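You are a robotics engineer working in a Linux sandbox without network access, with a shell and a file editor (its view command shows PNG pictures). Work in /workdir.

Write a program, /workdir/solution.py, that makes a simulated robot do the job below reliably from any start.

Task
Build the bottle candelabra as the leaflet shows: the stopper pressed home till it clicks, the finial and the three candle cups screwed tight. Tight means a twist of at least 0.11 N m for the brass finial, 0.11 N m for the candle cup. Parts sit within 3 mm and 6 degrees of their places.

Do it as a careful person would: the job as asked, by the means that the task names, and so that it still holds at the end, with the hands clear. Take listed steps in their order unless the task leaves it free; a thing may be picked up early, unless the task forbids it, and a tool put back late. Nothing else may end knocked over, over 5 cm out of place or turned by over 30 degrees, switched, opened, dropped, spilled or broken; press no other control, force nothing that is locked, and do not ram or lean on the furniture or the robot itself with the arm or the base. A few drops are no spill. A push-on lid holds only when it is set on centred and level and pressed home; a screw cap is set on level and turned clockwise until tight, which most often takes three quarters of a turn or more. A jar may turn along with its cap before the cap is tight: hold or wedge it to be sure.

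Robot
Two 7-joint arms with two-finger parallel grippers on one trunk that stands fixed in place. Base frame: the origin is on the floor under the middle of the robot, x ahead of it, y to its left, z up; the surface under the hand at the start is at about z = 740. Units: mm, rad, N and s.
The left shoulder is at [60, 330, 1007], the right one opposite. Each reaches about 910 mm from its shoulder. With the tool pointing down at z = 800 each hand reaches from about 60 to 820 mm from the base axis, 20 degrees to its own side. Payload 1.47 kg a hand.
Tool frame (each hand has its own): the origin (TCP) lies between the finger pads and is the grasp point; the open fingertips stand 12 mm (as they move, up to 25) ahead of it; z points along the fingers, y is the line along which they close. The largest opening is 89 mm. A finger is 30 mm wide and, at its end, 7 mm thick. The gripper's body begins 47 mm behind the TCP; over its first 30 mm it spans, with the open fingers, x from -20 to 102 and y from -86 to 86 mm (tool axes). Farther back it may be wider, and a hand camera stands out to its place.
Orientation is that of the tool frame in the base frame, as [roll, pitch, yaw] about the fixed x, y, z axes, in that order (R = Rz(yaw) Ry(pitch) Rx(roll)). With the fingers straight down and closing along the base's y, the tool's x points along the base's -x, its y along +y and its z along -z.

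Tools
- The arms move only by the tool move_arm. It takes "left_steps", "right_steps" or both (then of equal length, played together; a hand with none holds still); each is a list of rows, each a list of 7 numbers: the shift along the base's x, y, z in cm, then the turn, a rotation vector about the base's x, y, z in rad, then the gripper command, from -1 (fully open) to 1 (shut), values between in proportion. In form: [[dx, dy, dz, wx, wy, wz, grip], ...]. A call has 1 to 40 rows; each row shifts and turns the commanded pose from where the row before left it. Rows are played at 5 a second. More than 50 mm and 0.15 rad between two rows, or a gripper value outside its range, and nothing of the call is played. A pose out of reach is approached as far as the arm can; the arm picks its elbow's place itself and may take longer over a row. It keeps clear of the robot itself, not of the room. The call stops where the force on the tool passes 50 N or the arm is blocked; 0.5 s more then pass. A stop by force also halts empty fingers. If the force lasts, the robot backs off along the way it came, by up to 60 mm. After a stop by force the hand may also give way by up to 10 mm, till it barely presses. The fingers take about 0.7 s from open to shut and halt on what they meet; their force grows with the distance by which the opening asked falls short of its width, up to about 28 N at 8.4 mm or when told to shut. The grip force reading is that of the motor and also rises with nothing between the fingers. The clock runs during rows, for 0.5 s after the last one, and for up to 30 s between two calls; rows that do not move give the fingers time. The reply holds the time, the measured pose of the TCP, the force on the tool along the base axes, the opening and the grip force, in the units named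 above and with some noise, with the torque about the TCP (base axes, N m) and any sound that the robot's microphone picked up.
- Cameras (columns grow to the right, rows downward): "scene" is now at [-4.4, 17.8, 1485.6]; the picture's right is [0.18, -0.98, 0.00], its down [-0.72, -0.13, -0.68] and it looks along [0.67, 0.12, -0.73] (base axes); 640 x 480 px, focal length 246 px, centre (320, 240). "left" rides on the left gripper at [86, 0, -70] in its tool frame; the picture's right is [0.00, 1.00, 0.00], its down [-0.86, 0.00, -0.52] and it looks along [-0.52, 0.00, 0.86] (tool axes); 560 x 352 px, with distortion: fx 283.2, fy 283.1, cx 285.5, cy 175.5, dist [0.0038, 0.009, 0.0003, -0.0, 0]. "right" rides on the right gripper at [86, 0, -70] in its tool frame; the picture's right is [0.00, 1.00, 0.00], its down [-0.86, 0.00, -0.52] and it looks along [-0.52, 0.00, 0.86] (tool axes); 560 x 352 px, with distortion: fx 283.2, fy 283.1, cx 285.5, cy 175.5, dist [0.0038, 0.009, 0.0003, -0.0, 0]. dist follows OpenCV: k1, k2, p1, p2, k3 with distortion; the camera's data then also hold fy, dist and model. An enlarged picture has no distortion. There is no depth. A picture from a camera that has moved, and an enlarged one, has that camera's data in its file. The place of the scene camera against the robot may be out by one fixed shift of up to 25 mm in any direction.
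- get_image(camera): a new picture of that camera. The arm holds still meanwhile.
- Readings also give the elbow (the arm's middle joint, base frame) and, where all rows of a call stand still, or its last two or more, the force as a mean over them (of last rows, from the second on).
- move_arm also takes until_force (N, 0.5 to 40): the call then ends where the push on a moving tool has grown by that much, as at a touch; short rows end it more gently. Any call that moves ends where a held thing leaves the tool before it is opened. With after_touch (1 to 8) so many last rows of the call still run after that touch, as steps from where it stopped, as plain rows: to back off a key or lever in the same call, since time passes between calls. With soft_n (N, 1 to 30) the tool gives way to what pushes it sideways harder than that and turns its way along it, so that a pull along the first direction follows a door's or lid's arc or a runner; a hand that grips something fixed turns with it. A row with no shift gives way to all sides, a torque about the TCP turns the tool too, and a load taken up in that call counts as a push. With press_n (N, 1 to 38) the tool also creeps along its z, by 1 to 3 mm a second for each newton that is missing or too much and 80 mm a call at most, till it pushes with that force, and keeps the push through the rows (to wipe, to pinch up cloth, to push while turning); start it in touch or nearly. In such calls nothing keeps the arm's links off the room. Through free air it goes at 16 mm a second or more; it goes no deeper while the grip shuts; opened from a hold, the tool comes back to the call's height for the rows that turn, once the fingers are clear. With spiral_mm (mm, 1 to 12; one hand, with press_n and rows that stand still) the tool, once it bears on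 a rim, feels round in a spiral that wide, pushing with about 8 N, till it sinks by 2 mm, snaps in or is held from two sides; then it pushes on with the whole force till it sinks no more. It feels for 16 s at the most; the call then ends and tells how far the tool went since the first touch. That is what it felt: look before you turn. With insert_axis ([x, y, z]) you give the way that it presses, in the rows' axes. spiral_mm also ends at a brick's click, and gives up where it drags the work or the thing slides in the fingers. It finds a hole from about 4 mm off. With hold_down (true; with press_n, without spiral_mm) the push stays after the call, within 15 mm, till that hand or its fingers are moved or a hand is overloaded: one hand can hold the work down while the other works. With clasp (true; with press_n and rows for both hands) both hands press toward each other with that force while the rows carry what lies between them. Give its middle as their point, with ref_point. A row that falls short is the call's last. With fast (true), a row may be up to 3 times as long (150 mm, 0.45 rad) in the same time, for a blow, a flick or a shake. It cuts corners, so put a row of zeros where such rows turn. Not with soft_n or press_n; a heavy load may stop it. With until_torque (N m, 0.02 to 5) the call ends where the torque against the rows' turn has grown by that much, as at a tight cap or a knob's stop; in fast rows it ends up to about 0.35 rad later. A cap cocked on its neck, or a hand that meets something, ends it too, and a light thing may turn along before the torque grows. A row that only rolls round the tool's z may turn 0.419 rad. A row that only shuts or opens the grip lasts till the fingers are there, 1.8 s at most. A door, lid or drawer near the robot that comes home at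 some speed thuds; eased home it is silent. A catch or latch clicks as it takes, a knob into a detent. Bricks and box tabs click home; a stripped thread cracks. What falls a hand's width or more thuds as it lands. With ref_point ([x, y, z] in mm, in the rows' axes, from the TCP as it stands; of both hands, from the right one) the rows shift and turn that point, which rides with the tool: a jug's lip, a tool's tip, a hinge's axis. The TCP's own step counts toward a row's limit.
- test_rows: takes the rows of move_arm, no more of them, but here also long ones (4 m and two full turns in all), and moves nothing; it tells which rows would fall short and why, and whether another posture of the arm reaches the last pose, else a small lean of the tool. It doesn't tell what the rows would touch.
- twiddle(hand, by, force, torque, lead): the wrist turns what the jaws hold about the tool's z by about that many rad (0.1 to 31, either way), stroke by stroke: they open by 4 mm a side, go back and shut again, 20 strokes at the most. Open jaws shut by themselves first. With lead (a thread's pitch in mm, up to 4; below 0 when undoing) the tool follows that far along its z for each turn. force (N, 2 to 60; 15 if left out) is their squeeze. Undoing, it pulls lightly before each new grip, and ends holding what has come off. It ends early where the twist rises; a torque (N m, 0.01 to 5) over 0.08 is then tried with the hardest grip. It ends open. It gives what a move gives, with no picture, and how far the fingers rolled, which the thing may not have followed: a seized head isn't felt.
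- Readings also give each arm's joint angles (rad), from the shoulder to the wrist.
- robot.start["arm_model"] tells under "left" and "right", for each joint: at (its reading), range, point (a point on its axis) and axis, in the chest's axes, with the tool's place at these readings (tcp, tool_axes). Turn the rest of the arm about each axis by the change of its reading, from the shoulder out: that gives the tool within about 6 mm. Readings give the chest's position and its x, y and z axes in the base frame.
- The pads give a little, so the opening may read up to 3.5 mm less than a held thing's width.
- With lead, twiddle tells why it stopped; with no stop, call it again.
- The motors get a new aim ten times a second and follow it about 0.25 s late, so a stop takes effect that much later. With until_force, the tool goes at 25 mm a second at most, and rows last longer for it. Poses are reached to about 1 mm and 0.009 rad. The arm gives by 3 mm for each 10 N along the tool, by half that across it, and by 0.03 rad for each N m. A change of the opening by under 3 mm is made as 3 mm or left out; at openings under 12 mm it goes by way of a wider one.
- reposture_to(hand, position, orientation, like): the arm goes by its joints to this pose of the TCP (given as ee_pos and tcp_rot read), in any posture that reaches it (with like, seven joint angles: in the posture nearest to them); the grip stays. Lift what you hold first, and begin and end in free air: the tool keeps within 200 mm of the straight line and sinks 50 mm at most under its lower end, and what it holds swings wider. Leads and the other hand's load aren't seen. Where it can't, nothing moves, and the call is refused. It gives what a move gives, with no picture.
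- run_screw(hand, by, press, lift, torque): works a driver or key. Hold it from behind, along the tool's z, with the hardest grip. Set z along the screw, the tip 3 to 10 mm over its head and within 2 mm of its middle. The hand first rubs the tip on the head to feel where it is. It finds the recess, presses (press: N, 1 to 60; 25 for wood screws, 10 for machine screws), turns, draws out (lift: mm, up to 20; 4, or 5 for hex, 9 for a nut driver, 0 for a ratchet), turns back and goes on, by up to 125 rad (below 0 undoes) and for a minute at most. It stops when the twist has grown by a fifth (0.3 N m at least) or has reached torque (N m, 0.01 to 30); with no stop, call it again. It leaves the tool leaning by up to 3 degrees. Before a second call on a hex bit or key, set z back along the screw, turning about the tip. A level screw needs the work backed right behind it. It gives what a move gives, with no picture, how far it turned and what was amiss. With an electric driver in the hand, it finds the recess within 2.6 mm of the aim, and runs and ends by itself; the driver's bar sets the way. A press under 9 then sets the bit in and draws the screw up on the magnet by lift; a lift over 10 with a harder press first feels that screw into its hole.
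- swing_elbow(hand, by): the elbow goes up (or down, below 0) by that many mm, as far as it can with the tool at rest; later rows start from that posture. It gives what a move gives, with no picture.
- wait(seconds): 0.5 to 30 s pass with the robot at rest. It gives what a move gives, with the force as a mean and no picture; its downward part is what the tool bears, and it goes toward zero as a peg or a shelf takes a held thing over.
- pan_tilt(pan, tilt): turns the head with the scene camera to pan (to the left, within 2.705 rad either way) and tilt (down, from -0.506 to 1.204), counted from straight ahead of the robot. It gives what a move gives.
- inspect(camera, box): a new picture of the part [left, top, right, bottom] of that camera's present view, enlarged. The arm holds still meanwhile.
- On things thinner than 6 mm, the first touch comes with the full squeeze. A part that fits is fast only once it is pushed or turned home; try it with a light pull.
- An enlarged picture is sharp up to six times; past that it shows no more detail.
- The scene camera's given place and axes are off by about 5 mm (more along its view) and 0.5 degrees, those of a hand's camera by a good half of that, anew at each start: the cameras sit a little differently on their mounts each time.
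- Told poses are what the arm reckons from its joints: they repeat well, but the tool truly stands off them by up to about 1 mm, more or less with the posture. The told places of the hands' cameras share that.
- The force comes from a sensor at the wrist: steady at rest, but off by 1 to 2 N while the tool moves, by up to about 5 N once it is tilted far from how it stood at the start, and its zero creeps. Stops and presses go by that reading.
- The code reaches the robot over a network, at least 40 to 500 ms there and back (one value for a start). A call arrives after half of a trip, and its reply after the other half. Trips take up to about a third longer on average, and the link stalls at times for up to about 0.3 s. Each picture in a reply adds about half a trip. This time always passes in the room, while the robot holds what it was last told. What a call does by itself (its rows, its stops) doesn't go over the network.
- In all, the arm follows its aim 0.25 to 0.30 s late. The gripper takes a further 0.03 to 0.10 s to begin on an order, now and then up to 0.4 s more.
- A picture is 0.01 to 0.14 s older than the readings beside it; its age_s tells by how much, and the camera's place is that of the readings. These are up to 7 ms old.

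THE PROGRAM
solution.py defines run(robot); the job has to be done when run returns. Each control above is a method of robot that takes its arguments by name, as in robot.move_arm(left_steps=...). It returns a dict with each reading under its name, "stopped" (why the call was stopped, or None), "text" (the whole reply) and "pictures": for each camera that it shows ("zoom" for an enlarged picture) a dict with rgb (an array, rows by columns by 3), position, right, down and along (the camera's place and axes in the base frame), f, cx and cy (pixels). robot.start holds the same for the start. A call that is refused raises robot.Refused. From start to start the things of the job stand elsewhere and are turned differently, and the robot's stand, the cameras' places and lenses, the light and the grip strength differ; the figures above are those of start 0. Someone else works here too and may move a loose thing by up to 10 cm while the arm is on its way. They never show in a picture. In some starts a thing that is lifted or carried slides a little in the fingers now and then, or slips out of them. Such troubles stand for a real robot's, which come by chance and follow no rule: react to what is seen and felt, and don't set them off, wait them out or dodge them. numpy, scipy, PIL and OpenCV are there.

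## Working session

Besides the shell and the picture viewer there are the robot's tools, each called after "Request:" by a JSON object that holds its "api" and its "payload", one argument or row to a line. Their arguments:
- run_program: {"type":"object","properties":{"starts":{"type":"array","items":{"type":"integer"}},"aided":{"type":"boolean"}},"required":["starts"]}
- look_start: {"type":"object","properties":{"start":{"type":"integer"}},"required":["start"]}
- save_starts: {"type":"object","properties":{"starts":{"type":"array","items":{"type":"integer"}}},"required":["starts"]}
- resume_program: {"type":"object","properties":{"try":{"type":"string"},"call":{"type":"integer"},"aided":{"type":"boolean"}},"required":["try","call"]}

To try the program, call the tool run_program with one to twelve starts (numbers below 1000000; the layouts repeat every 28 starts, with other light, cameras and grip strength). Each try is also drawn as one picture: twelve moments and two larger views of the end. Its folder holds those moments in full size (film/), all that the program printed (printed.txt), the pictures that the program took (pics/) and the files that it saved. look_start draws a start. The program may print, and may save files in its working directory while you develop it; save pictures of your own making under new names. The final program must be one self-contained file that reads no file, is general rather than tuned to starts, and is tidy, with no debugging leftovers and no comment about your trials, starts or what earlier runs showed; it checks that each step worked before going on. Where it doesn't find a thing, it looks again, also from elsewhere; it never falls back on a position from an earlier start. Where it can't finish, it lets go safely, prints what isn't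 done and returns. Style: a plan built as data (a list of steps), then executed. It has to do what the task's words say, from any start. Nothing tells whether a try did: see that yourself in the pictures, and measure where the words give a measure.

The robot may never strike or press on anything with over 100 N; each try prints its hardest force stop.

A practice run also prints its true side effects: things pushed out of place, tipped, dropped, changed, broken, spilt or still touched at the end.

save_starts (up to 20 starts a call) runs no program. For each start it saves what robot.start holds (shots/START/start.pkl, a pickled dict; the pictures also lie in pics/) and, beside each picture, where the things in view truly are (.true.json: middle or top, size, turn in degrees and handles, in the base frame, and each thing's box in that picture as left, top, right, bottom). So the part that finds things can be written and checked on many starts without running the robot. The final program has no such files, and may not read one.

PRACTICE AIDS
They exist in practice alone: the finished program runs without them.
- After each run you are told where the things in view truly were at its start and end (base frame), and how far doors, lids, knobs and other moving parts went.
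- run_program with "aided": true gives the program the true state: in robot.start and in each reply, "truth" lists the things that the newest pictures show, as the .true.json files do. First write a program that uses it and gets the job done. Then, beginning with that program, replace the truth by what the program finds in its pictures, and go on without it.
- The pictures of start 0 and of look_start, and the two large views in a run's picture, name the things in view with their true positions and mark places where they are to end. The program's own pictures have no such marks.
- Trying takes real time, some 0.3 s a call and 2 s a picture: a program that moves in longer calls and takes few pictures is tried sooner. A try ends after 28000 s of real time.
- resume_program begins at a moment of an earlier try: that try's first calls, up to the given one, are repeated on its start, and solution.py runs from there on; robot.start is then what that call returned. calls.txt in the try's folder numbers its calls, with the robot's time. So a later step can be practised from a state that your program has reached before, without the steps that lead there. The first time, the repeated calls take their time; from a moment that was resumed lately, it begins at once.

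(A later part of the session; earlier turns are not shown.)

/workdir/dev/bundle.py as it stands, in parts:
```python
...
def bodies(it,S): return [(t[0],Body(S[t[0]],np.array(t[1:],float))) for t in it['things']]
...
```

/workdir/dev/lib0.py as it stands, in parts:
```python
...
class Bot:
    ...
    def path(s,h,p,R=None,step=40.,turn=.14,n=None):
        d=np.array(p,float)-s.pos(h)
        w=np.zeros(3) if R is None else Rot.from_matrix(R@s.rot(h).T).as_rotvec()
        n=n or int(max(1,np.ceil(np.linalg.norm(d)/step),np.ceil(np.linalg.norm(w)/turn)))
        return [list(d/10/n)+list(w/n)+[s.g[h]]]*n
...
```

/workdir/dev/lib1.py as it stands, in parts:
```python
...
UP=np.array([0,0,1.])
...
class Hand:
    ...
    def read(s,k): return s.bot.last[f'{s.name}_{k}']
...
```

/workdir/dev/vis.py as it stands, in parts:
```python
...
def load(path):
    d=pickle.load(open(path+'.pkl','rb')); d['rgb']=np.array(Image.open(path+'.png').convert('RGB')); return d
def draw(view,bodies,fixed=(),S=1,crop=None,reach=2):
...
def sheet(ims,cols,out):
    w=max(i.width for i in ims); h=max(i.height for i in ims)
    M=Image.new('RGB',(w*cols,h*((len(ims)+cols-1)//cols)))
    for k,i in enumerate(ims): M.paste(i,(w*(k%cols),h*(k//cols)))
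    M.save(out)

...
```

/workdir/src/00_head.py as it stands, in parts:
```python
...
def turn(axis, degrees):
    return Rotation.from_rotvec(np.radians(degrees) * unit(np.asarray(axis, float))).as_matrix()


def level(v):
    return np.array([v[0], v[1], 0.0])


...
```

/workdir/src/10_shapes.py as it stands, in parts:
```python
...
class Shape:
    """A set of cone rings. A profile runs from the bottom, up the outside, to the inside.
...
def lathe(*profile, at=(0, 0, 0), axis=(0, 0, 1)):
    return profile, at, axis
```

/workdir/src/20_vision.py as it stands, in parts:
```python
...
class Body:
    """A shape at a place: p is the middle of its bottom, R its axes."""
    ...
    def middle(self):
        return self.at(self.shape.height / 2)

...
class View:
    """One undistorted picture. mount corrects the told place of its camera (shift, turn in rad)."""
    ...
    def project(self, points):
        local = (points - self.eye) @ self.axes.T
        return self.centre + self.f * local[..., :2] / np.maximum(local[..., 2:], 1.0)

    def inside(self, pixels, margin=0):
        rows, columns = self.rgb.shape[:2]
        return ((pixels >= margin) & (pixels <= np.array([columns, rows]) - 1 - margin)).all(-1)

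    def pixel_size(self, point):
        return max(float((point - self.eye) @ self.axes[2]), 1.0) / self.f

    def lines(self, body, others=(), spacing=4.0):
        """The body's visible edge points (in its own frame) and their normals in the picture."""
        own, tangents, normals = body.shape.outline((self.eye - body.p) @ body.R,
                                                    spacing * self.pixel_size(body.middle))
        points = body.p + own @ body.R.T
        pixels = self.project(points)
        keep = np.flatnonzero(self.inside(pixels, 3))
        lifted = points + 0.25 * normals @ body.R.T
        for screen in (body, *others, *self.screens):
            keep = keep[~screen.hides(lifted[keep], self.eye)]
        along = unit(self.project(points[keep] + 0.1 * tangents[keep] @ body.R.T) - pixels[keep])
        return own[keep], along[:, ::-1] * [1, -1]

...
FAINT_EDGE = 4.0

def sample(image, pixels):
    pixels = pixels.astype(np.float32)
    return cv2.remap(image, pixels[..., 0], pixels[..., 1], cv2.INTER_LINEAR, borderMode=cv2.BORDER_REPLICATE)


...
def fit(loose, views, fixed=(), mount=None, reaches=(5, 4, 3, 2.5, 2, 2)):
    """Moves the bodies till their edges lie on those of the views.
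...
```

View /tmp/b.png

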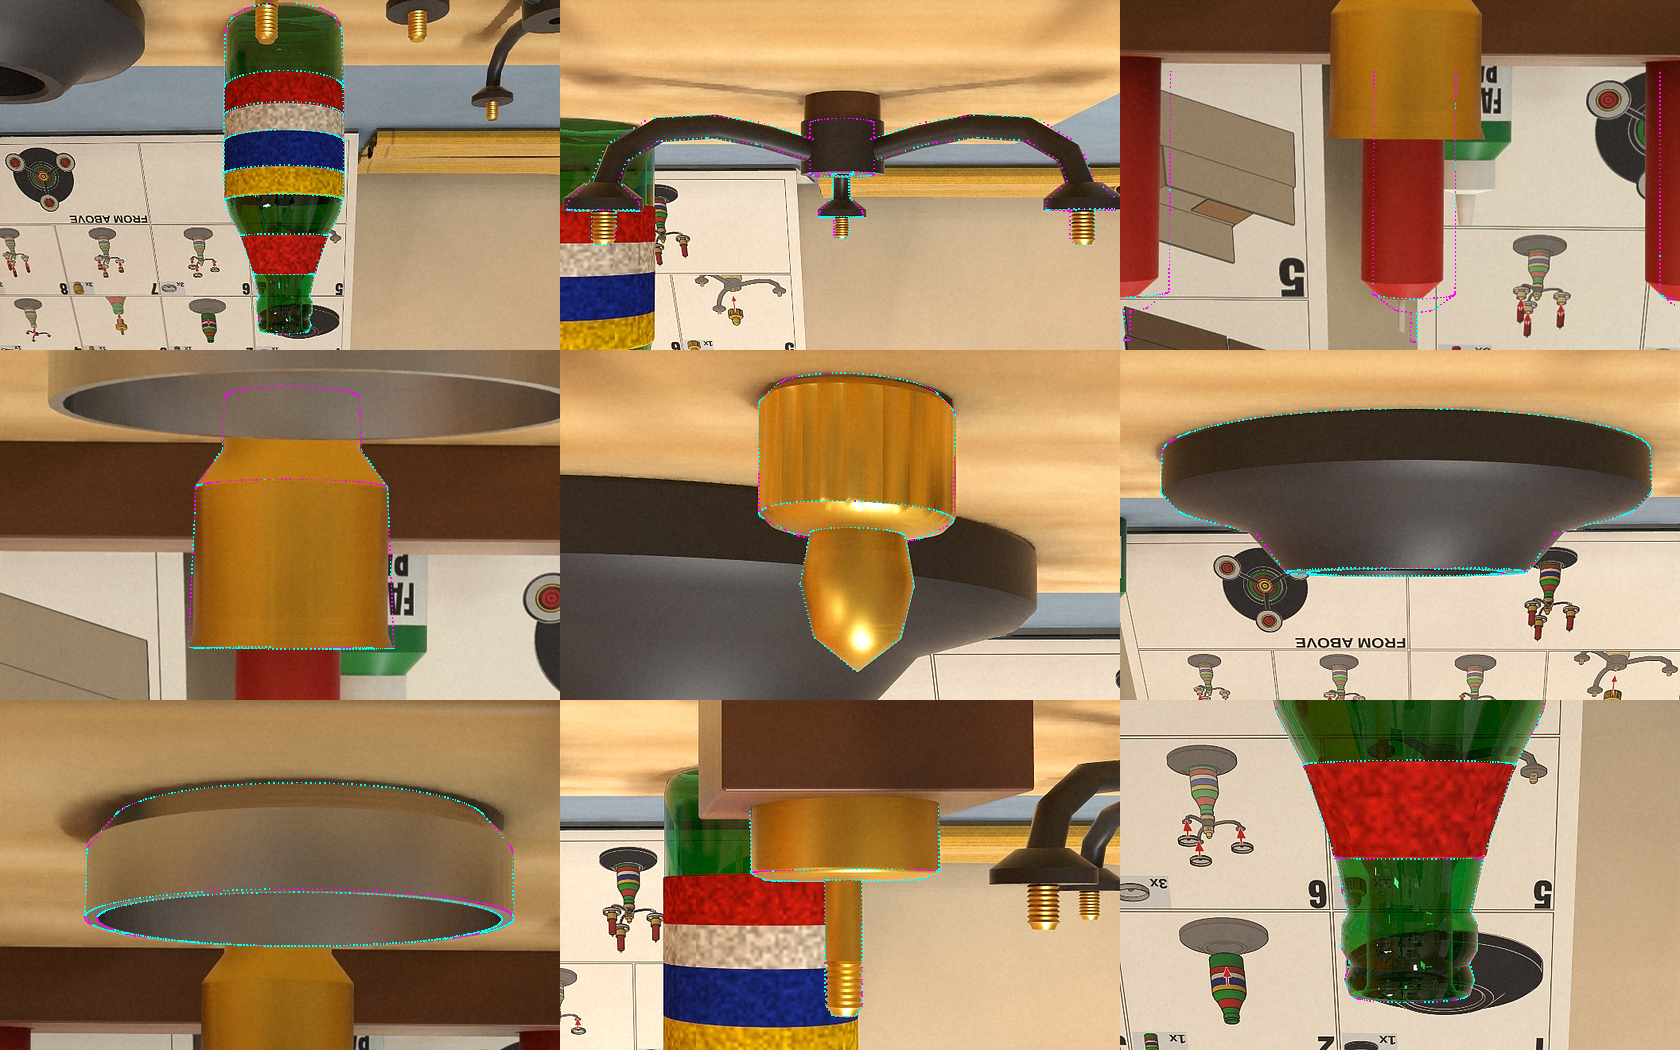

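View /tmp/c.png

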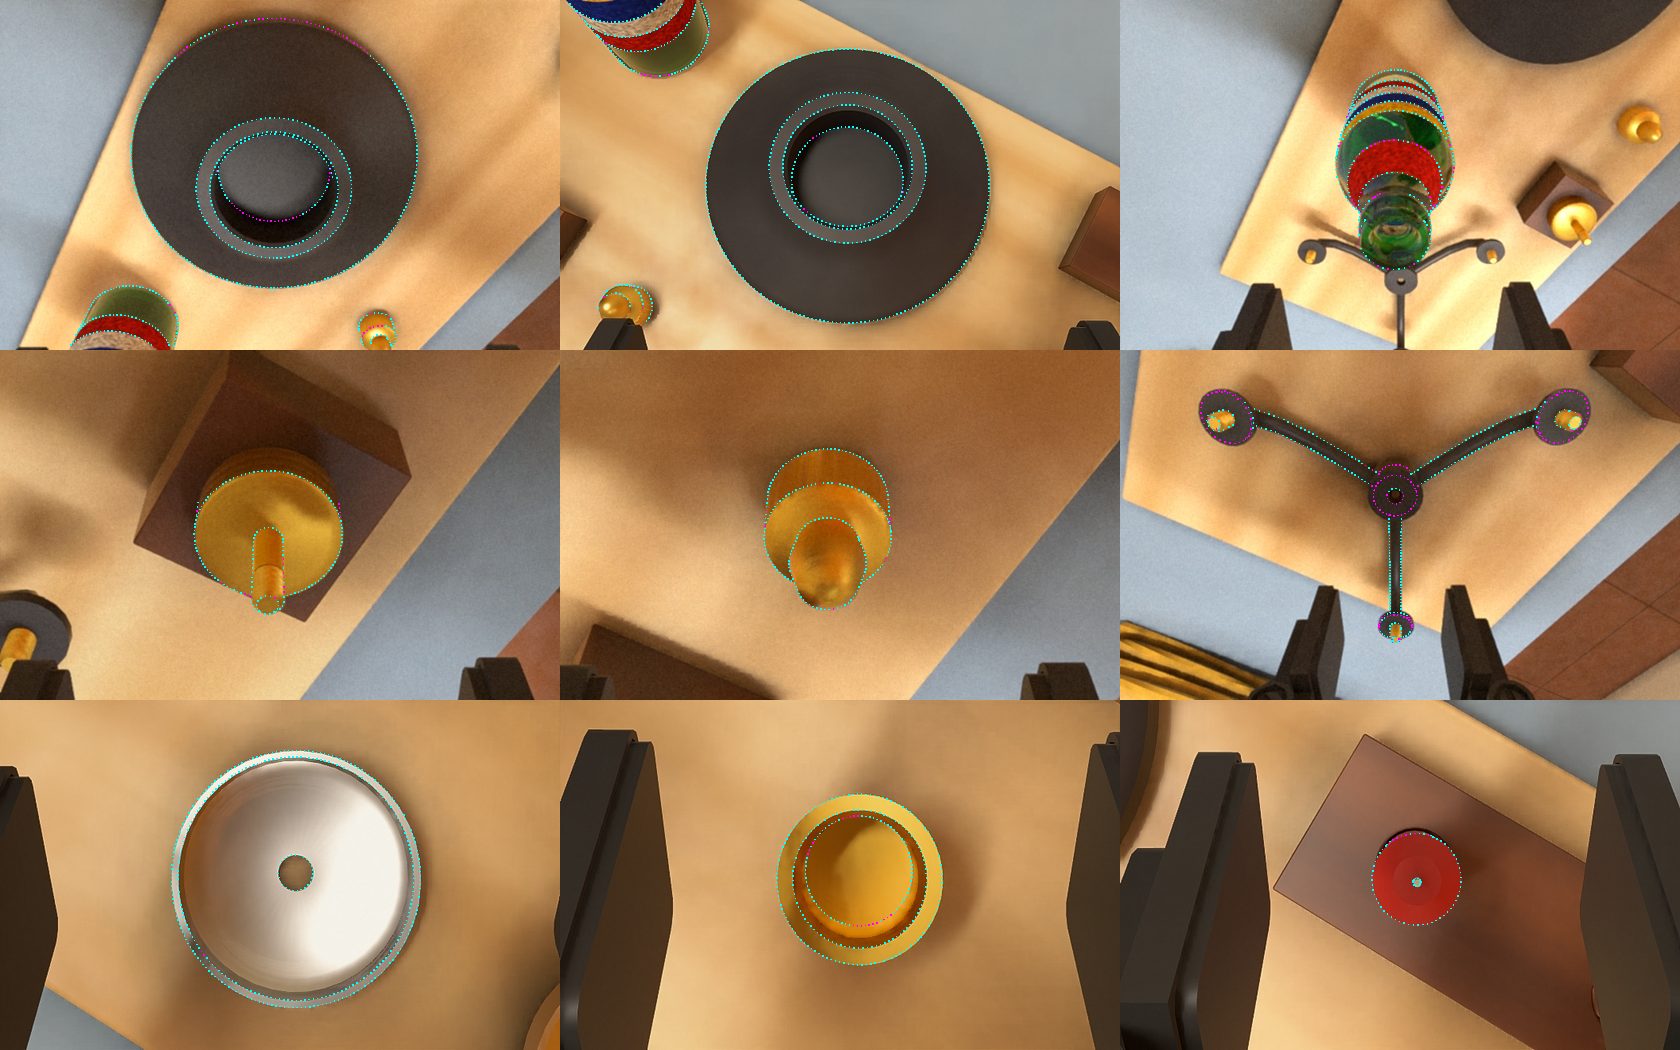

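```bash
cd /workdir; cat > src/11_parts.py <<'E'
def bracket_shape():
    solids = [lathe((3.6, 0, 0), (12.6, 0, 1), (12.6, 16, 1), (3.6, 16, 1), (3.6, 0, 0))]
    bends = [(11, 8.8), (28, 4.6), (44, 3.6), (59, 6), (68.5, 13), (ARM, 21)]
    for arm in map(heading, (0, 120, 240)):
        knots = [r * arm + z * UP for r, z in bends]
        for a, b in zip(knots, knots[1:]):
            solids.append(lathe((3.3, 0, 0), (3.3, np.linalg.norm(b - a), 0), at=a, axis=b - a))
        solids.append(lathe((3.3, 20, 0), (10, 25.5, 0), (10, 28, 1), (2.9, 28, 1), (2.9, 36, 0), (2, 37.3, 1),
                            (0, 37.3, 0), at=ARM * arm))
    return Shape(*solids)


ARM = 72.0
FOOT = Shape(lathe((0, 0, 0), (74.8, 0, 1), (74.9, 11.9, 0), (70.5, 16.4, 0), (46.5, 23, 0), (38, 35.1, 1),
                   (31.4, 35.1, 1), (29.6, 33.4, 0), (29.6, 10.4, 1), (0, 10.4, 0)))
BOTTLE = Shape(lathe((0, 0, 0), (26.5, 0, 0), (28.9, 4.4, 0), (29.2, 31.6, 1), (29.3, 45.7, 1), (29.3, 58.1, 1),
                     (29.4, 74, 1), (28.9, 86.7, 1), (25.8, 96, 0), (21.4, 104, 1), (15, 122.6, 1), (12.3, 133.4, 0),
                     (13.7, 136.3, 0), (13.7, 140.5, 0), (12.1, 143.4, 0), (13.1, 147.2, 0), (11.7, 150, 0),
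                     (0, 150, 0)))
STOPPER = Shape(lathe((0, 0, 0), (7, 0, 1), (8, 3, 0), (8, 22, 0), (14.9, 22, 1), (14.9, 32.5, 1), (12.6, 33.8, 0),
                      (2.9, 33.8, 1), (2.9, 54.3, 0), (2, 55.8, 1), (0, 55.8, 0)))
BRACKET = bracket_shape()
FINIAL = Shape(lathe((0, 0, 0), (9.6, 0, 1), (11.1, 1.8, 0), (11, 14.2, 1), (7.9, 16, 0), (5.4, 16.2, 1),
                     (6.5, 22.2, 0), (4.9, 28.2, 0), (0, 32.2, 0)))
PAN = Shape(lathe((3.5, 0, 0), (20.9, 0, 1), (23.9, 3.3, 0), (23.9, 10.8, 1), (22.6, 10.8, 1), (22.6, 4, 0),
                  (19.5, 2.2, 0), (3.5, 2.2, 1), (3.5, 0, 0)))
CUP = Shape(lathe((0, 0, 0), (8.9, 0, 1), (9, 7.6, 0), (12.6, 12.5, 1), (12.6, 30.5, 0), (13.4, 33.4, 1),
                  (10.9, 33.4, 1), (9.8, 31, 0), (9.7, 13.6, 1), (0, 13.6, 0)))
CANDLE = Shape(lathe((0, 0, 0), (8, 0, 1), (9.3, 2, 0), (9.3, 66.4, 1), (4.5, 70.1, 0), (0.7, 70.6, 0),
                     (0.7, 77.2, 1), (0, 77.2, 0)))


E
sed -i "s/^LAY=\(.*\)$/LAY=\1\nLAY=[(n,x,y,z-.4*(z==749)) for n,x,y,z in LAY]/" dev/bundle.py
cat >> dev/bundle.py <<'E'
    sheet([draw(it['v'],[b for _,b in bodies(it,S)],S=1.5) for it in items if 'bracket' in it['path']][-4:],2,'/tmp/d.png')
E
time python3 dev/bundle.py | tail -26
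```

```text
0.6 1 0.724
0.6 1 0.726
0.5 1 0.731
FOOT (-0.0, 0.0, 0) (74.7, 0.6, 1) (74.9, 12.1, 0) (70.7, 16.4, 0) (46.3, 23.0, 0) (38.0, 35.3, 1) (31.4, 35.4, 1) (29.6, 33.5, 0) (29.6, 10.4, 1) (-0.0, 10.4, 0)
BOTTLE (0.0, -0.0, 0) (27.0, 0.2, 0) (28.8, 4.7, 0) (29.2, 32.0, 1) (29.5, 46.2, 1) (29.3, 58.3, 1) (29.5, 74.2, 1) (28.7, 86.8, 1) (25.9, 95.9, 0) (21.6, 104.0, 1) (14.9, 122.7, 1) (12.5, 133.4, 0) (13.7, 136.3, 0) (13.8, 140.6, 0) (12.0, 143.5, 0) (13.0, 147.2, 0) (12.0, 150.3, 0) (-0.0, 150.0, 0)
STOPPER (0.0, 0.0, 0) (7.0, 0.0, 1) (8.0, 3.0, 0) (8.0, 22.0, 0) (14.9, 22.0, 1) (14.9, 32.7, 1) (12.4, 33.9, 0) (3.0, 34.0, 1) (2.9, 54.4, 0) (2.0, 55.9, 1) (0.0, 55.8, 0)
FINIAL (-0.0, -0.0, 0) (9.5, 0.1, 1) (11.2, 2.0, 0) (11.0, 14.4, 1) (8.1, 15.9, 0) (5.4, 16.4, 1) (6.5, 22.2, 0) (5.0, 28.2, 0) (0.1, 32.3, 0)
PAN (3.5, -0.0, 0) (21.0, -0.5, 1) (23.8, 3.2, 0) (23.9, 10.3, 1) (22.6, 10.5, 1) (22.6, 4.0, 0) (19.5, 2.2, 0) (3.5, 2.0, 1) (3.5, 0.0, 0)
CUP (0.0, 0.0, 0) (8.8, 0.2, 1) (9.1, 7.1, 0) (12.8, 12.4, 1) (12.7, 30.4, 0) (13.5, 33.3, 1) (10.9, 33.3, 1) (9.7, 31.3, 0) (9.7, 13.7, 1) (0.0, 13.6, 0)
CANDLE (0.0, 0.0, 0) (8.0, 0.0, 1) (9.3, 2.0, 0) (9.4, 66.2, 1) (5.0, 70.2, 0) (0.7, 71.0, 0) (0.7, 77.5, 1) (0.0, 77.2, 0)
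(0, 'scene') [ -5.7  -10.15   2.29] [-0.73  0.55  0.34]
(1, 'left') [-0.9  -1.42 -2.21] [-0.16 -0.4  -0.05]
(1, 'right') [-3.02 -1.54  0.46] [-0.16 -0.01 -0.52]
(2, 'left') [-1.56  0.17 -0.79] [ 0.15 -0.3   0.02]
(2, 'right') [ 1.97  1.45 -1.45] [ 0.16 -0.22 -0.02]
(2, 'scene') [  8.85 -36.47 -11.3 ] [-2.49 -0.48  0.61]
(3, 'left') [ 2.39 -3.18 -0.17] [0.03 0.07 0.28]
(3, 'right') [-2.75 -0.7   2.09] [-0.1  -0.38 -0.11]
(3, 'scene') [-15.58 -11.81  -9.81] [-0.88  1.28 -0.1 ]
(4, 'left') [0.02 0.52 0.31] [0.18 0.23 0.14]
(4, 'right') [0.02 1.51 3.52] [-0.07 -0.12 -0.48]
(4, 'scene') [ 0.31 -3.35 12.16] [-0.55 -0.17  0.25]
(5, 'left') [0.19 2.33 0.01] [0.02 0.19 0.18]
(5, 'right') [ 0.63 -2.41  4.91] [-0.15  0.09  0.27]
(5, 'scene') [-5.7   8.38  8.03] [ 0.46  0.13 -0.18]
(6, 'scene') [-9.47 -0.2  10.93] [-0.25  0.15 -0.29]
real	1m1.617s
user	0m59.093s
sys	0m2.649s
```

View /tmp/d.png

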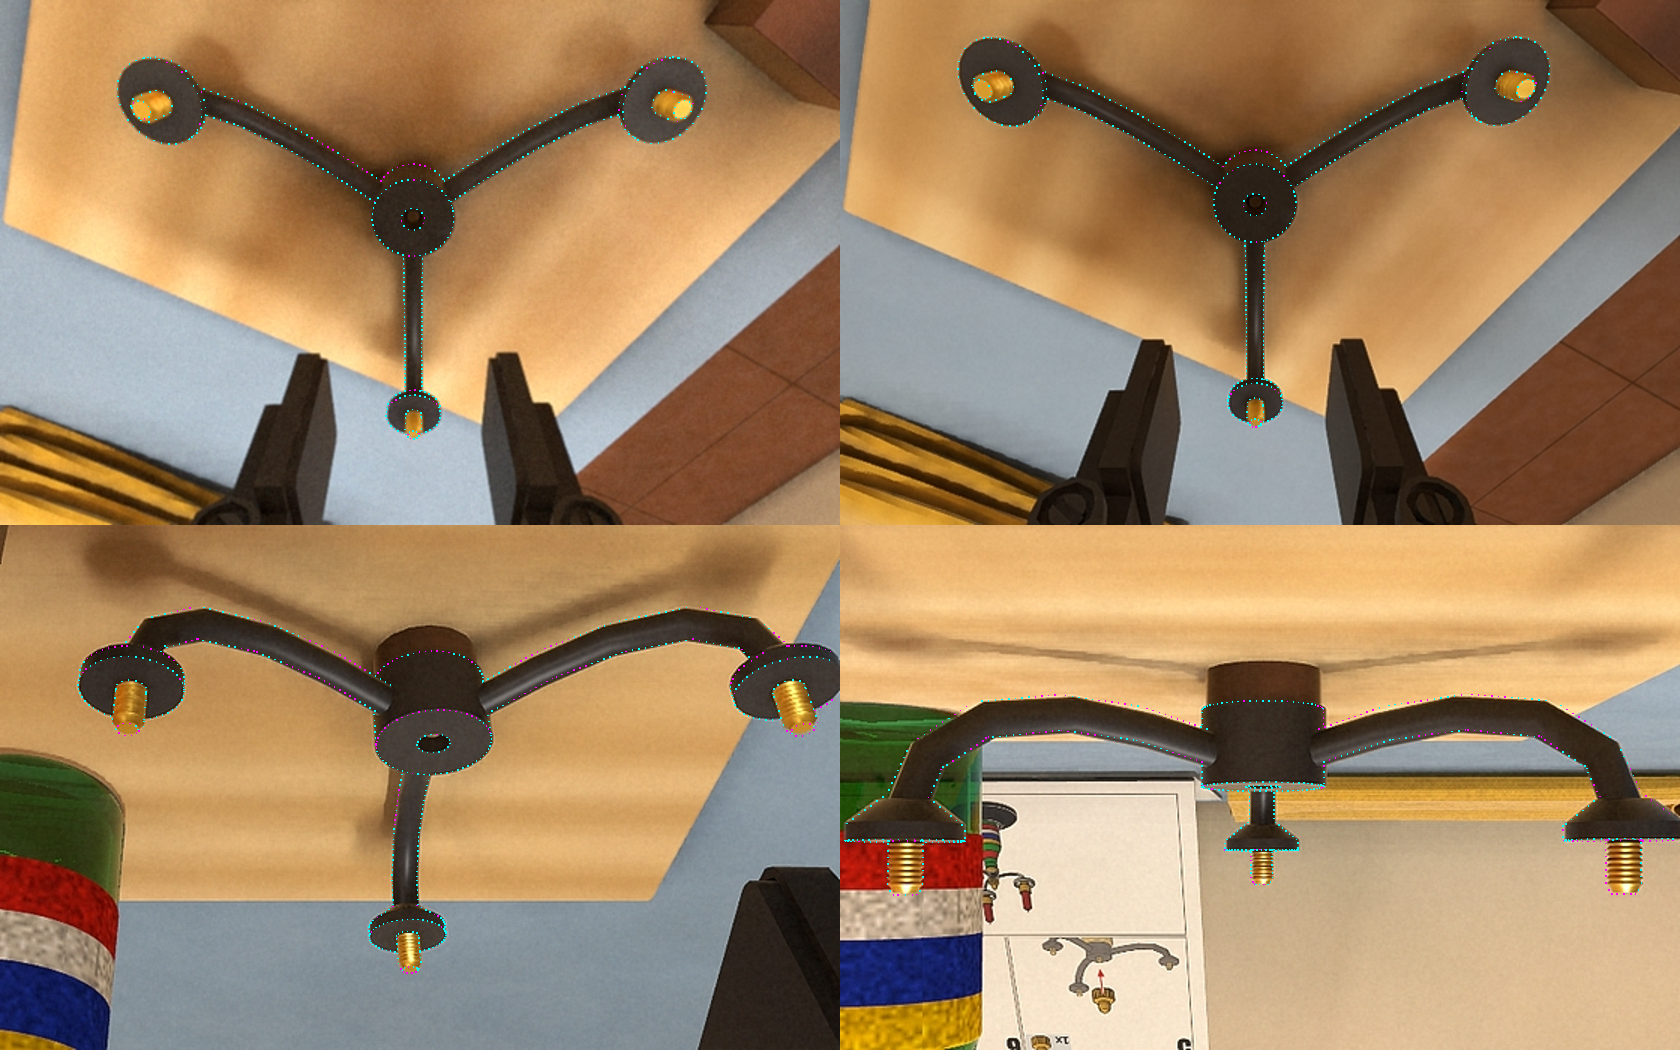

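```bash
cd /workdir; cat dev/e15.py; grep -l test_rows dev/*.py; grep -h -i -m3 -A3 "fall short\|falls short\|would" runs/0*/printed.txt | cut -c1-400 | head -20; for s in 5 6 8; do echo == $s; grep -n -i "MOVED\|left the tool" runs/021_start$s/printed.txt | cut -c1-330; done
```

```text
def run(robot):
    b=Bot(robot); L,R=b.L,b.R
    log=open('log.txt','w'); held={}
    def find(name,near):
        c=[x for x in b.last.get('truth') or [] if name in x['name']]
        c.sort(key=lambda x:np.linalg.norm(np.array(x['centre'])[:len(near)]-near))
        return c[0]
    def say(s,tag=''):
        r=b.last; t=f"[{r['time']:.1f}] {tag} {s.name[0]} p={s.pos} e={s.pos-s.p} w={s.read('width')} {(r['stopped'] or '')[:200]}"
        if 'heard' in r['text']: t+=' '+r['text'][r['text'].index('heard'):][:30]
        if s.name in held:
            x=find(held[s.name],s.pos-UP*30); t+=f" | {x['name']} {x['centre']} d={np.array(x['centre'])-s.pos} yaw={x.get('yaw')} tilt={x.get('tilt')}"
        print(t,file=log,flush=True)
    Hand.say=say
    L.to([450,330,1050],-60,0,turn=8.5); R.to([500,-130,1030],0,42,turn=8.5); robot.get_image(camera='right')
    R.to([500,-200,1030],30,42)
    top=lambda z:(lambda c:(np.array([*c,z]),-60,0))
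    cg=lambda z,w:(lambda c:(corner(c,z,30,42,w),30,42))
    jobs=[(L,'stopper',[575,205],top(799),55),(R,'pan',[575,-65],cg(750.5,48),70),(L,'finial',[570,135],top(777),50),(R,'cup',[647,-145],cg(763,25),50),
          (R,'red candle',[725,-210],cg(784,19),45),(L,'bottle',[710,210],top(905),60),(R,'cup',[647,-215],cg(763,25),50)]
    for h,name,c,tcp,w in jobs:
        h.g=1-2*w/89; c=np.array(c,float)
        for k in range(3):
            c=np.array(find(name,c)['centre'][:2]); p,az,t=tcp(c)
            h.to([p[0],p[1],max(p[2]+60,h.p[2])],az,t)
            moved=False
            for dz in (110,60,30,0):
                if p[2]+dz>h.p[2]: continue
                h.to(p+UP*dz,step=25); x=find(name,c)
                if np.linalg.norm(x['centre'][:2]-c)>2: print('MOVED',name,x['centre'][:2]-c,'at dz',dz,file=log); moved=True; break
            if moved: h.by(UP*80); continue
            held[h.name]=name; h.grip(0)
            ok=h.by(UP*15,step=10) and h.by(UP*35) and h.to([*p[:2],985]) and h.by([-60,40,0]) and h.by([60,-40,0]) and h.to(p+UP*40)
            if ok: h.to(p+UP*1,step=10,until_force=5)
            else: b.last=robot.wait(seconds=1.); say(h,'after')
            held.pop(h.name); h.grip(w); h.to([*h.p[:2],990]); break
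        if h is L: L.to([500,300,990])
    log.close()
dev/e9.py
-30 right hand would fall short: row 1 (row 1: the arm is stretched; short by 1.0 mm and 0.314 rad; no clear posture reaches the last pose from here; it does with the tool turned by [0.349, -0.192, 0.332] rad about the base axes)
-20 right hand would fall short: row 1 (row 1: the arm is stretched; short by 1.0 mm and 0.14 rad; no clear posture reaches the last pose from here; it does with the tool turned by [0.384, -0.14, 0.332] rad about the base axes)
-10 every row is in reach
0 every row is in reach
10 every row is in reach
--
80 right hand would fall short: row 1 (row 1: the arm is stretched; short by 1.0 mm and 0.14 rad; no clear posture reaches the last pose from here; it does with the tool turned by [0.314, -0.349, -0.244] rad about the base axes)
90 right hand would fall short: row 1 (row 1: the arm is stretched; short by 1.0 mm and 0.332 rad; no clear posture reaches the last pose from here; it does with the tool turned by [0.367, -0.279, -0.244] rad about the base axes)
== 5
== 6
== 8
```

```bash
cd /workdir; cat dev/cond.py; cat dev/mock0.py; grep -n "" runs/020_start3/calls.txt | sed -n 1,12p | cut -c1-200; python3 - <<'E'
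import pickle
d=pickle.load(open('shots/2/start.pkl','rb'))
print(d.keys()); print(d['text'][:1500]); print({k:v for k,v in d['pictures']['left'].items() if k!='rgb'})
d=pickle.load(open('runs/020_start3/cup0_aside.pkl','rb')); print({k:v for k,v in d.items() if k not in('truth','state')}); print({k:v for k,v in d['state'].items() if k!='truth'})
E
```

```text
import sys,re
f=sys.argv[1]; t0=float(sys.argv[2]); t1=float(sys.argv[3])
t=0; out=[]
for l in open(f):
    l=l.rstrip()
    m=re.match(r'\[([\d.]+)\]',l)
    if m: t=float(m.group(1))
    if not t0<=t<=t1: continue
    l=re.sub(r'\s+',' ',l).replace('[ ','[').replace(' ]',']')
    if l.startswith(' H'):
        m=re.match(r' H .*? (\[.*?\]) d (\[.*?\]) yaw (\S+) tilt (\S+)',l); out[-1]+=f' |d{m.group(2)} y{m.group(3)} t{m.group(4)}'; continue
    l=re.sub(r' gf=\S+','',l); l=l.replace('stopped in row','STOP').replace('.0,',',').replace('.0]',']').replace("'",'')
    if len(sys.argv)>4: l=re.sub(r' T=\[.*?\]','',l)
    out.append(l[:420 if 'STATE' in l else 190])
print('\n'.join(out))
import pickle,json,sys,os,runpy,numpy as np
from scipy.spatial.transform import Rotation as Rot
class M:
    class Refused(Exception): pass
    def __init__(s):
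        s.start=pickle.load(open('/workdir/shots/1/start.pkl','rb')); s.start['truth']=json.load(open('/workdir/shots/1/pics/000_scene.true.json'))['things']
        s.st=dict(s.start); s.st['stopped']=None; s.st['text']=''
    def move_arm(s,**k):
        s.st=dict(s.st)
        for h in('left','right'):
            rows=k.get(h+'_steps') or []; assert len(rows)<=40
            for r in rows:
                assert np.linalg.norm(r[:3])<=5.0001 and np.linalg.norm(r[3:6])<=(.15 if np.linalg.norm(r[3:5])>1e-3 else .419),r
                s.st[h+'_ee_pos']=np.array(s.st[h+'_ee_pos'])+10*np.array(r[:3])
                s.st[h+'_tcp_rot']=(Rot.from_rotvec(r[3:6])*Rot.from_euler('xyz',s.st[h+'_tcp_rot'])).as_euler('xyz')
                s.st[h+'_width']=max(20,(1-r[6])*44.5); s.st['time']+=.1 if len(k)>1 and 'left_steps' in k and 'right_steps' in k else .2
        s.st['time']+=.6
        return s.st
    def pan_tilt(s,**k): return s.st
    def wait(s,**k): return s.st
    def get_image(s,camera): return dict(s.st,pictures=s.start['pictures'])
    def inspect(s,camera,box): return dict(s.st,pictures={'zoom':s.start['pictures'][camera]})
os.makedirs('/tmp/mock',exist_ok=True); os.chdir('/tmp/mock')
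runpy.run_path('/workdir/solution.py')['run'](M())
1:1 5.5 s move_arm
2:2 10.9 s move_arm
3:3 12.0 s pan_tilt
4:4 13.4 s move_arm
5:5 13.4 s get_image
6:6 15.4 s move_arm
7:7 17.8 s move_arm
8:8 19.8 s move_arm
9:9 19.8 s inspect
10:10 23.0 s move_arm
11:11 23.1 s inspect
12:12 24.8 s move_arm
dict_keys(['stopped', 'text', 'time', 'left_ee_pos', 'left_tcp_rot', 'left_ft_force', 'left_torque', 'left_width', 'left_gripper_force', 'left_joint angles', 'left_elbow', 'right_ee_pos', 'right_tcp_rot', 'right_ft_force', 'right_torque', 'right_width', 'right_gripper_force', 'right_joint angles', 'right_elbow', 'chest position', 'chest axes', 'head pan, tilt', 'pictures', 'arm_model'])
time: 0.0
left_ee_pos: [430.9, 169.6, 1013.7]
left_tcp_rot: [3.142, 0.0, -3.142]
left_ft_force: [0.0, 0.0, 0.0]
left_torque: [0.0, 0.0, 0.0]
left_width: 88.8
left_gripper_force: 0.1
left_joint angles: [0.684, -0.255, -0.25, 2.164, -0.066, 1.225, -2.676]
left_elbow: [48.9, 356.1, 1302.9]
right_ee_pos: [425.1, -182.6, 1023.6]
right_tcp_rot: [3.142, 0.0, 3.141]
right_ft_force: [0.0, 0.0, 0.0]
right_torque: [0.0, 0.0, 0.0]
right_width: 88.8
right_gripper_force: 0.1
right_joint angles: [1.424, -0.478, -0.866, 2.155, -0.37, 1.326, -2.431]
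right_elbow: [83.8, -440.0, 1283.2]
chest position: [-0.1, -0.1, 1007.1]
chest axes: [[1.0, 0.0, 0.0], [0.0, 1.0, 0.0], [0.0, 0.0, 1.0]]
head pan, tilt: [0.096, 0.73]
{'position': array([ 344.6,  170.2, 1083.6]), 'right': array([-6.e-04,  1.e+00, -4.e-04]), 'down': array([8.567e-01, 8.000e-04, 5.158e-01]), 'along': array([ 5.158e-01, -1.000e-04, -8.567e-01]), 'f': 283.2, 'cx': 285.5, 'cy': 175.5, 'fy': 283.1, 'dist': array([ 0.0038,  0.009 ,  0.0003, -0.    ,  0.    ]), 'model': 'radial', 'age_s': 0.033}
{'position': array([ 731.6,   20.2, 1122.3]), 'right': array([ 0.5029, -0.8643,  0.001 ]), 'down': array([-0.8482, -0.4938, -0.1916]), 'along': array([ 0.1661,  0.0954, -0.9815]), 'f': 686.6, 'cx': 288.6, 'cy': 121.3, 'age_s': 0.038}
{'stopped': None, 'time': 296.0, 'left_ee_pos': [684.3, 71.6, 825.9], 'left_tcp_rot': [3.14, -1.224, -1.044], 'left_ft_force': [-0.2, 0.8, 1.3], 'left_torque': [0.18, 0.04, -0.04], 'left_width': 57.8, 'left_gripper_force': 27.6, 'left_joint angles': [-0.513, 0.972, 0.929, 1.784, 1.621, 0.34, -2.688], 'left_elbow': [307.0, 421.0, 1145.9], 'right_ee_pos': [717.6, 12.3, 1011.7], 'right_tcp_rot': [3.138, -0.738, 0.527], 'right_ft_force': [0.6, -0.5, -0.4], 'right_torque': [0.03, 0.06, 0.13], 'right_width': 25.8, 'right_gripper_force': 27.2, 'right_joint angles': [0.066, 0.536, 0.485, 1.58, -0.452, 0.365, 0.236], 'right_elbow': [246.9, -292.9, 1235.0], "right joints allow a turn about the tool's z of": [3.665, -3.665], 'chest position': [0.1, 0.1, 1006.9], 'chest axes': [[1.0, 0.0001, -0.0001], [-0.0001, 1.0, -0.0001], [0.0001, 0.0001, 1.0]], 'head pan, tilt': [0.0, 0.841]}
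```

```bash
cd /workdir; for s in 5 6 7 8 9 10 11 12; do echo == $s; grep -n -i -B2 -A1 "MOVED\|left the tool" runs/021_start$s/log.txt | tr -s ' ' | cut -c1-300; done; cat dev/e9.py | head -30; grep -n -i "moved" -B3 -A3 runs/020_start2/printed.txt | tr -s ' ' | cut -c1-200; tail -5 runs/020_start5/printed.txt | cut -c1-300; grep -n -i -B4 -A3 "left the tool" runs/020_start5/printed.txt | tr -s ' '| cut -c1-260
```

```text
== 5
53-[84.1] to r p=[ 641.8 -147.4 852.1] e=[0.2 0.7 0.8] w=50.4 
54-[85.2] to r p=[ 641.8 -148. 821.8] e=[0.2 0.1 0.5] w=50.4 
55:MOVED cup [-13. 28.] at dz 30
56-[86.2] by r p=[ 640.5 -148. 900.6] e=[-1.1 0.1 -0.7] w=50.4 
== 6
102-[172.8] by r p=[ 640.9 -218.3 805.9] e=[-0.7 -0.2 -0.4] w=26.0 | candle cup [647.0, -215.0, 780.0] d=[ 6.1 3.3 -25.9] yaw=0.0 tilt=0
103-[173.9] by r p=[ 641.5 -218.4 841.2] e=[-0.1 -0.3 -0.1] w=26.0 | candle cup [647.0, -215.0, 815.0] d=[ 5.5 3.4 -26.2] yaw=0.0 tilt=0
104:[175.5] to r p=[ 641.3 -218.6 983.1] e=[0. 0. 0.] w=0.0 stopped in row 4 (right hand): the held thing left the tool; the commanded pose is now the measured one heard: thud
105-stopped in row 4 ( | candle cup [653.0, -193.0, 762.0] d=[ 11.7 25.6 -221.1] yaw=10.0 tilt=90
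== 7
== 8
22-[42.7] to r p=[571.5 -67.5 838.1] e=[0.9 0.1 0.6] w=70.0 
23-[43.8] to r p=[571. -67.6 807.9] e=[ 0.4 -0. 0.4] w=70.0 
24:MOVED pan [-3. 34.] at dz 30
25-[45.0] by r p=[569.6 -67.3 887.5] e=[-1. 0.3 0. ] w=70.0 
== 9
== 10
== 11
== 12
def run(robot):
    b=Bot(robot)
    h='left'
    to(b,'right',[450,-250,1080],60,30)
    to(b,h,[560,30,800],-60)
    b.grip(h,30)
    Z=lambda n=1:[[0]*6+[b.g[h]]]*n
    to(b,h,[560,30,776],-60)
    b.rows(h,Z(10),'press15',press_n=15)
    b.rows(h,Z(3),'still')
    b.by(h,[0,0,10],tag='up10')
    b.by(h,[0,0,10],tag='up10')
    to(b,h,[560,30,776],-60)
    b.rows(h,Z(10),'press15',press_n=15)
    b.grip(h,40)
    b.rows(h,Z(3),'still')
    b.rows(h,[[0,0,0,0,0,.2,b.g[h]]]*2,'roll')
    b.by(h,[0,0,10],tag='up10')
    b.by(h,[0,0,10],tag='up10')
    b.grip(h,30)
    to(b,h,[560,30,780],-60)
    b.by(h,[0,0,-10],tag='down10',step=2)
    b.rows(h,Z(3),'still')
    b.by(h,[0,0,10],tag='up10')
    b.by(h,[0,0,-20],tag='until',step=2,until_force=10)
    b.by(h,[0,0,10],tag='up10')
    to(b,h,[560,30,850],-60)
    to(b,h,[500,330,1000],-60)
    h='right'
    to(b,h,[757,70,1000],30,40)
212- look pan2_pre0 ([575.0, -221.0, 754.0], 0.0, 0)
213-[260.4] to r p=[ 570.1 -224.4 790.2] e=[-0.5 -0.8 0.7] az=29.8 t=42.0 F=[ 0.3 -0.2 -0.2] T=[0.0, -0.01, 0.04] w=70.4 gf=0.1 
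214-[261.7] to r p=[ 570.5 -224. 778. ] e=[-0.1 -0.4 0.5] az=29.8 t=42.0 F=[ 0.6 -0.4 -0.6] T=[0.05, 0.0, 0.08] w=70.4 gf=0.1 
215: MOVED LATE [15. 84.]
216-[262.9] by r p=[ 569.1 -224.3 897. ] e=[-1.5 -0.7 -0.5] az=29.8 t=41.8 F=[ 0.3 -0.9 -0.5] T=[0.09, -0.01, 0.1] w=70.4 gf=0.1 
217-[264.3] to r p=[ 585.6 -140. 898.2] e=[ 0. -0.4 0.7] az=29.7 t=42.0 F=[ 0.3 -0.2 -0.3] T=[0.02, -0.01, 0.04] w=70.4 gf=0.1 
218-[265.5] to r p=[ 585.2 -140.6 828.2] e=[-0.4 -1. 0.7] az=29.7 t=42.0 F=[ 0.5 -0.3 -0.4] T=[0.02, 0.01, 0.05] w=70.4 gf=0.1 
.
.
.
.
.
21-[62.0] to l p=[709.3 210.1 918.5] e=[-0.7 0.1 1.5] az=-59.9 t=0.0 F=[0.2 0. 0. ] T=[0.01, 0.02, 0.01] w=60.0 gf=0.0 
22-[63.4] to l p=[709.5 209.9 906.3] e=[-0.5 -0.1 1.3] az=-59.9 t=0.0 F=[0. 0.1 0.1] T=[0.0, 0.0, 0.0] w=60.0 gf=0.0 
23-[64.6] grip l p=[709.5 210.1 906.4] e=[-0.5 0.1 1.4] az=-59.9 t=-0.0 F=[0.2 0. 0.1] T=[0.0, 0.04, 0.01] w=26.8 gf=27.5 
24- H small banded bottle [710.0, 210.0, 824.0] d [ 0.5 -0.1 -82.4] yaw 0.0 tilt 0 [749.0, 899.0]
25:[66.2] by l p=[709.4 210.4 931.7] e=[0. 0. 0.] az=-59.9 t=0.0 F=[ 0.3 -0.3 0. ] T=[0.06, 0.05, 0.01] w=0.0 gf=22.7 stopped in row 3 (left hand): the held thing left the tool; the commanded pose i 
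26- H small banded bottle [712.0, 210.0, 824.0] d [ 2.6 -0.4 -107.7] yaw 0.0 tilt 0 [749.0, 899.0]
27-[67.0] by l p=[709.3 210.7 956.6] e=[-0.1 0.3 -0.1] az=-59.8 t=0.0 F=[-0.1 0. -0.1] T=[0.01, -0.01, 0.01] w=0.0 gf=23.1 
28- H small banded bottle [712.0, 210.0, 824.0] d [ 2.7 -0.7 -132.6] yaw 0.0 tilt 0 [749.0, 899.0]
```

```bash
cd /workdir; sed -i 's/bends = .*/bends = [(11, 9), (28, 5.2), (44, 4.1), (59, 6.1), (68.5, 13), (ARM, 21)]/; s/(2.9, 36, 0), (2, 37.3, 1)/(2.9, 35.6, 0), (2, 37, 1)/; s/(0, 37.3, 0)/(0, 37, 0)/' src/11_parts.py
cat > src/22_search.py <<'E'
def edge_field(view, blur):
    """Per pixel, the direction of the edges nearby, as the cosine and sine of twice their normal's angle."""
    smooth = cv2.GaussianBlur(view.rgb, (0, 0), max(0.7, blur / 2))
    gx, gy = (cv2.Sobel(smooth, -1, *order, scale=max(1.4, blur) / 8) for order in ((1, 0), (0, 1)))
    xx, yy, xy = ((a * b).sum(2) for a, b in ((gx, gx), (gy, gy), (gx, gy)))
    field = np.dstack([xx - yy, 2 * xy]) / (xx + yy + (2 * FAINT_EDGE) ** 2)[..., None]
    return cv2.GaussianBlur(field, (0, 0), max(0.6, blur / 2))


def search(view, poses, centre, radius, step, count):
    """The likeliest places within radius of centre for any of these bodies, each kept at its height and turn."""
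    centre = np.array([*centre[:2], poses[0].middle[2]])
    size = float(np.clip(view.pixel_size(centre), 0.15, 1.5))
    field = edge_field(view, step / size)
    half = int(min(radius, 0.2 * view.f * size) / step) + 1
    offsets = step * np.mgrid[-half:half + 1, -half:half + 1, :1].reshape(3, -1).T
    pitch = (2 * half + 1) * step
    rings = int(radius / pitch + 0.5)
    found = []
    for tile in centre + pitch * np.mgrid[-rings:rings + 1, -rings:rings + 1, :1].reshape(3, -1).T:
        usable = view.inside(view.project(tile + offsets)) & (np.linalg.norm(tile + offsets - centre, axis=1) < radius)
        if not usable.any():
            continue
        places = tile + offsets[usable]
        anchor = places.mean(0)
        for pose in poses:
            body = replace(pose, p=pose.p + level(anchor - pose.middle))
            own, normals = view.lines(body, spacing=max(4.0, 1.5 * step / size), whole=True)
            points = body.p + own @ body.R.T
            pixels = view.project(points) + 0.0
            moved = view.project(points + (places - anchor)[:, None])
            twice = np.c_[normals[:, 0] ** 2 - normals[:, 1] ** 2, 2 * normals[:, 0] * normals[:, 1]]
            scores = (sample(field, moved, cv2.BORDER_CONSTANT) * twice).sum(2).mean(1)
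            for _ in range(3):
                best = scores.argmax()
                found.append(replace(body, p=body.p + places[best] - anchor, match=float(scores[best])))
                scores[np.linalg.norm(places - places[best], axis=1) < 6 * step] = -1
    return apart(found, 4 * step)[:count]


def apart(bodies, gap):
    """The bodies, best match first, without those that lie within gap of a better one."""
    kept = []
    for body in sorted(bodies, key=lambda b: -b.match):
        if all(np.linalg.norm(level(body.middle - other.middle)) > gap for other in kept):
            kept.append(body)
    return kept


E
python3 - <<'E'
s=open('src/22_search.py').read().replace("            pixels = view.project(points) + 0.0\n","")
open('src/22_search.py','w').write(s)
s=open('src/20_vision.py').read()
s=s.replace('''    def lines(self, body, others=(), spacing=4.0):
        """The body's visible edge points (in its own frame) and their normals in the picture."""''','''    def lines(self, body, others=(), spacing=4.0, whole=False):
        """The body's edge points (in its own frame) and their normals in the picture.

        They are those in sight, or with whole all that the body doesn't hide itself.
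        """''')
s=s.replace('''        keep = np.flatnonzero(self.inside(pixels, 3))
''','''        keep = np.flatnonzero(self.inside(pixels, 3) | whole)
''').replace("for screen in (body, *others, *self.screens):","for screen in [body] if whole else [body, *others, *self.screens]:")
s=s.replace('''def sample(image, pixels):''','''def sample(image, pixels, border=cv2.BORDER_REPLICATE):''').replace("borderMode=cv2.BORDER_REPLICATE)","borderMode=border)")
open('src/20_vision.py','w').write(s)
E
cat > /tmp/t3.py <<'E'
import sys,time; sys.path.insert(0,'dev')
from vis import *
LAY={'FOOT':[(685,70)],'BOTTLE':[(710,210)],'STOPPER':[(575,205)],'FINIAL':[(570,135)],'BRACKET':[(645,315)],'PAN':[(575,y) for y in(-65,-143,-221)],'CUP':[(647,y) for y in(-75,-145,-215)],'CANDLE':[(725,y) for y in(-80,-145,-210)]}
Z={'STOPPER':751,'BRACKET':757}; STEP={'FOOT':5,'BOTTLE':3,'PAN':2.5,'BRACKET':2.5}
for st in sys.argv[1].split(','):
  for n in sys.argv[2].split(','):
    d=load(f'runs/017_start{st}/{n}'); v=View(d,np.zeros(6)); print(st,n)
    c=v.eye+v.axes[2]*(750-v.eye[2])/v.axes[2][2]
    for k,pl in LAY.items():
        t=time.time(); sh=globals()[k]
        poses=[Body(sh,np.array([0,0,Z.get(k,748.6)]),turn(UP,y)) for y in (range(0,120,5) if k=='BRACKET' else [0])]
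        f=search(v,poses,c,450,STEP.get(k,2),5); t1=time.time()-t; out=[]
        for b in f:
            s0=b.match; fit([(b,(4,3,1,5 if k=='BRACKET' else .01))],[v],reaches=(3,2,2,1.5))
            e=min(np.linalg.norm(b.p[:2]-p) for p in pl); out.append(f"{'*' if e<(12 if n[0]!='s' else 30) else ' '}{s0:.2f}/{b.match:.2f}")
        print(f'  {k:8s}',' '.join(out),f'{t1:.2f} {time.time()-t:.2f}')
E
python3 /tmp/t3.py 2,3 l0,r0,sz1
```

```text
2 l0
  FOOT     *0.71/0.81  0.27/0.38  0.26/0.22  0.25/0.26  0.25/0.27 0.51 0.59
  BOTTLE   *0.81/0.94  0.54/0.32  0.51/0.39  0.42/0.36  0.28/0.20 0.92 0.97
  STOPPER  *0.62/0.94 *0.37/0.42  0.35/0.64  0.34/0.59  0.31/0.65 0.61 0.64
  FINIAL   *0.67/0.77  0.60/0.48  0.50/0.51  0.49/0.43  0.42/0.33 0.39 0.43
  BRACKET  *0.56/0.89  0.23/0.38 *0.22/0.37  0.20/0.55  0.20/0.32 35.34 35.41
  PAN      *0.66/0.83  0.53/0.44  0.53/0.49  0.51/0.63  0.43/0.50 0.56 0.59
  CUP      *0.75/0.67  0.65/0.43  0.54/0.51  0.44/0.41  0.43/0.45 0.54 0.57
  CANDLE   *0.36/0.64  0.35/0.47  0.32/0.56  0.31/0.43  0.29/0.47 0.44 0.47
2 r0
  FOOT     *0.77/0.81  0.32/0.25  0.28/0.28  0.25/0.18  0.24/0.29 0.28 0.33
  BOTTLE   *0.51/0.88  0.47/0.37  0.44/0.43  0.43/0.45  0.40/0.27 0.77 0.83
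  STOPPER   0.46/0.51 *0.46/0.68  0.44/0.37  0.39/0.56  0.39/0.54 0.58 0.61
  FINIAL   *0.58/0.86  0.49/0.35  0.47/0.71  0.47/0.76  0.46/0.74 0.40 0.44
  BRACKET   0.20/0.28  0.19/0.24  0.18/0.24  0.18/0.23  0.18/0.25 38.80 38.88
  PAN      *0.74/0.67 *0.74/0.84 *0.63/0.61  0.49/0.38  0.47/0.56 0.60 0.65
  CUP      *0.65/0.70 *0.64/0.78 *0.64/0.78  0.57/0.34  0.47/0.47 0.56 0.60
  CANDLE    0.33/0.34 *0.32/0.68  0.31/0.30 *0.30/0.71  0.29/0.37 0.45 0.49
2 sz1
  FOOT     *0.75/0.94  0.29/0.29  0.28/0.22  0.26/0.26  0.26/0.25 0.42 0.49
  BOTTLE   *0.79/0.92 *0.49/0.43  0.36/0.43  0.21/0.25  0.20/0.25 1.92 2.01Traceback (most recent call last):
  File "/tmp/t3.py", line 12, in <module>
    f=search(v,poses,c,450,STEP.get(k,2),5); t1=time.time()-t; out=[]
  File "src", line 390, in search
  File "src", line 281, in sample
cv2.error: OpenCV(4.12.0) /io/opencv/modules/imgproc/src/imgwarp.cpp:1713: error: (-215:Assertion failed) dst.cols < SHRT_MAX && dst.rows < SHRT_MAX && src.cols < SHRT_MAX && src.rows < SHRT_MAX in function 'remap'
```

```bash
cd /workdir; cat > /tmp/t4.py <<'E'
import sys,time; sys.path.insert(0,'dev')
from vis import *
ims=[]
for s in range(0,30):
    d=pickle.load(open(f'shots/{s}/start.pkl','rb'))
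    for c in ('left','right'):
        p=d['pictures'][c]; v=View(p,np.zeros(6)); u=v.project(np.array([630,170 if c=='left' else -140,760.]))
        ims.append(Image.fromarray(p['rgb']).crop((int(u[0]-84),int(u[1]-60),int(u[0]+84),int(u[1]+60))))
sheet(ims,10,'/tmp/a.png')
E
python3 /tmp/t4.py
```

```text
(no output)
```

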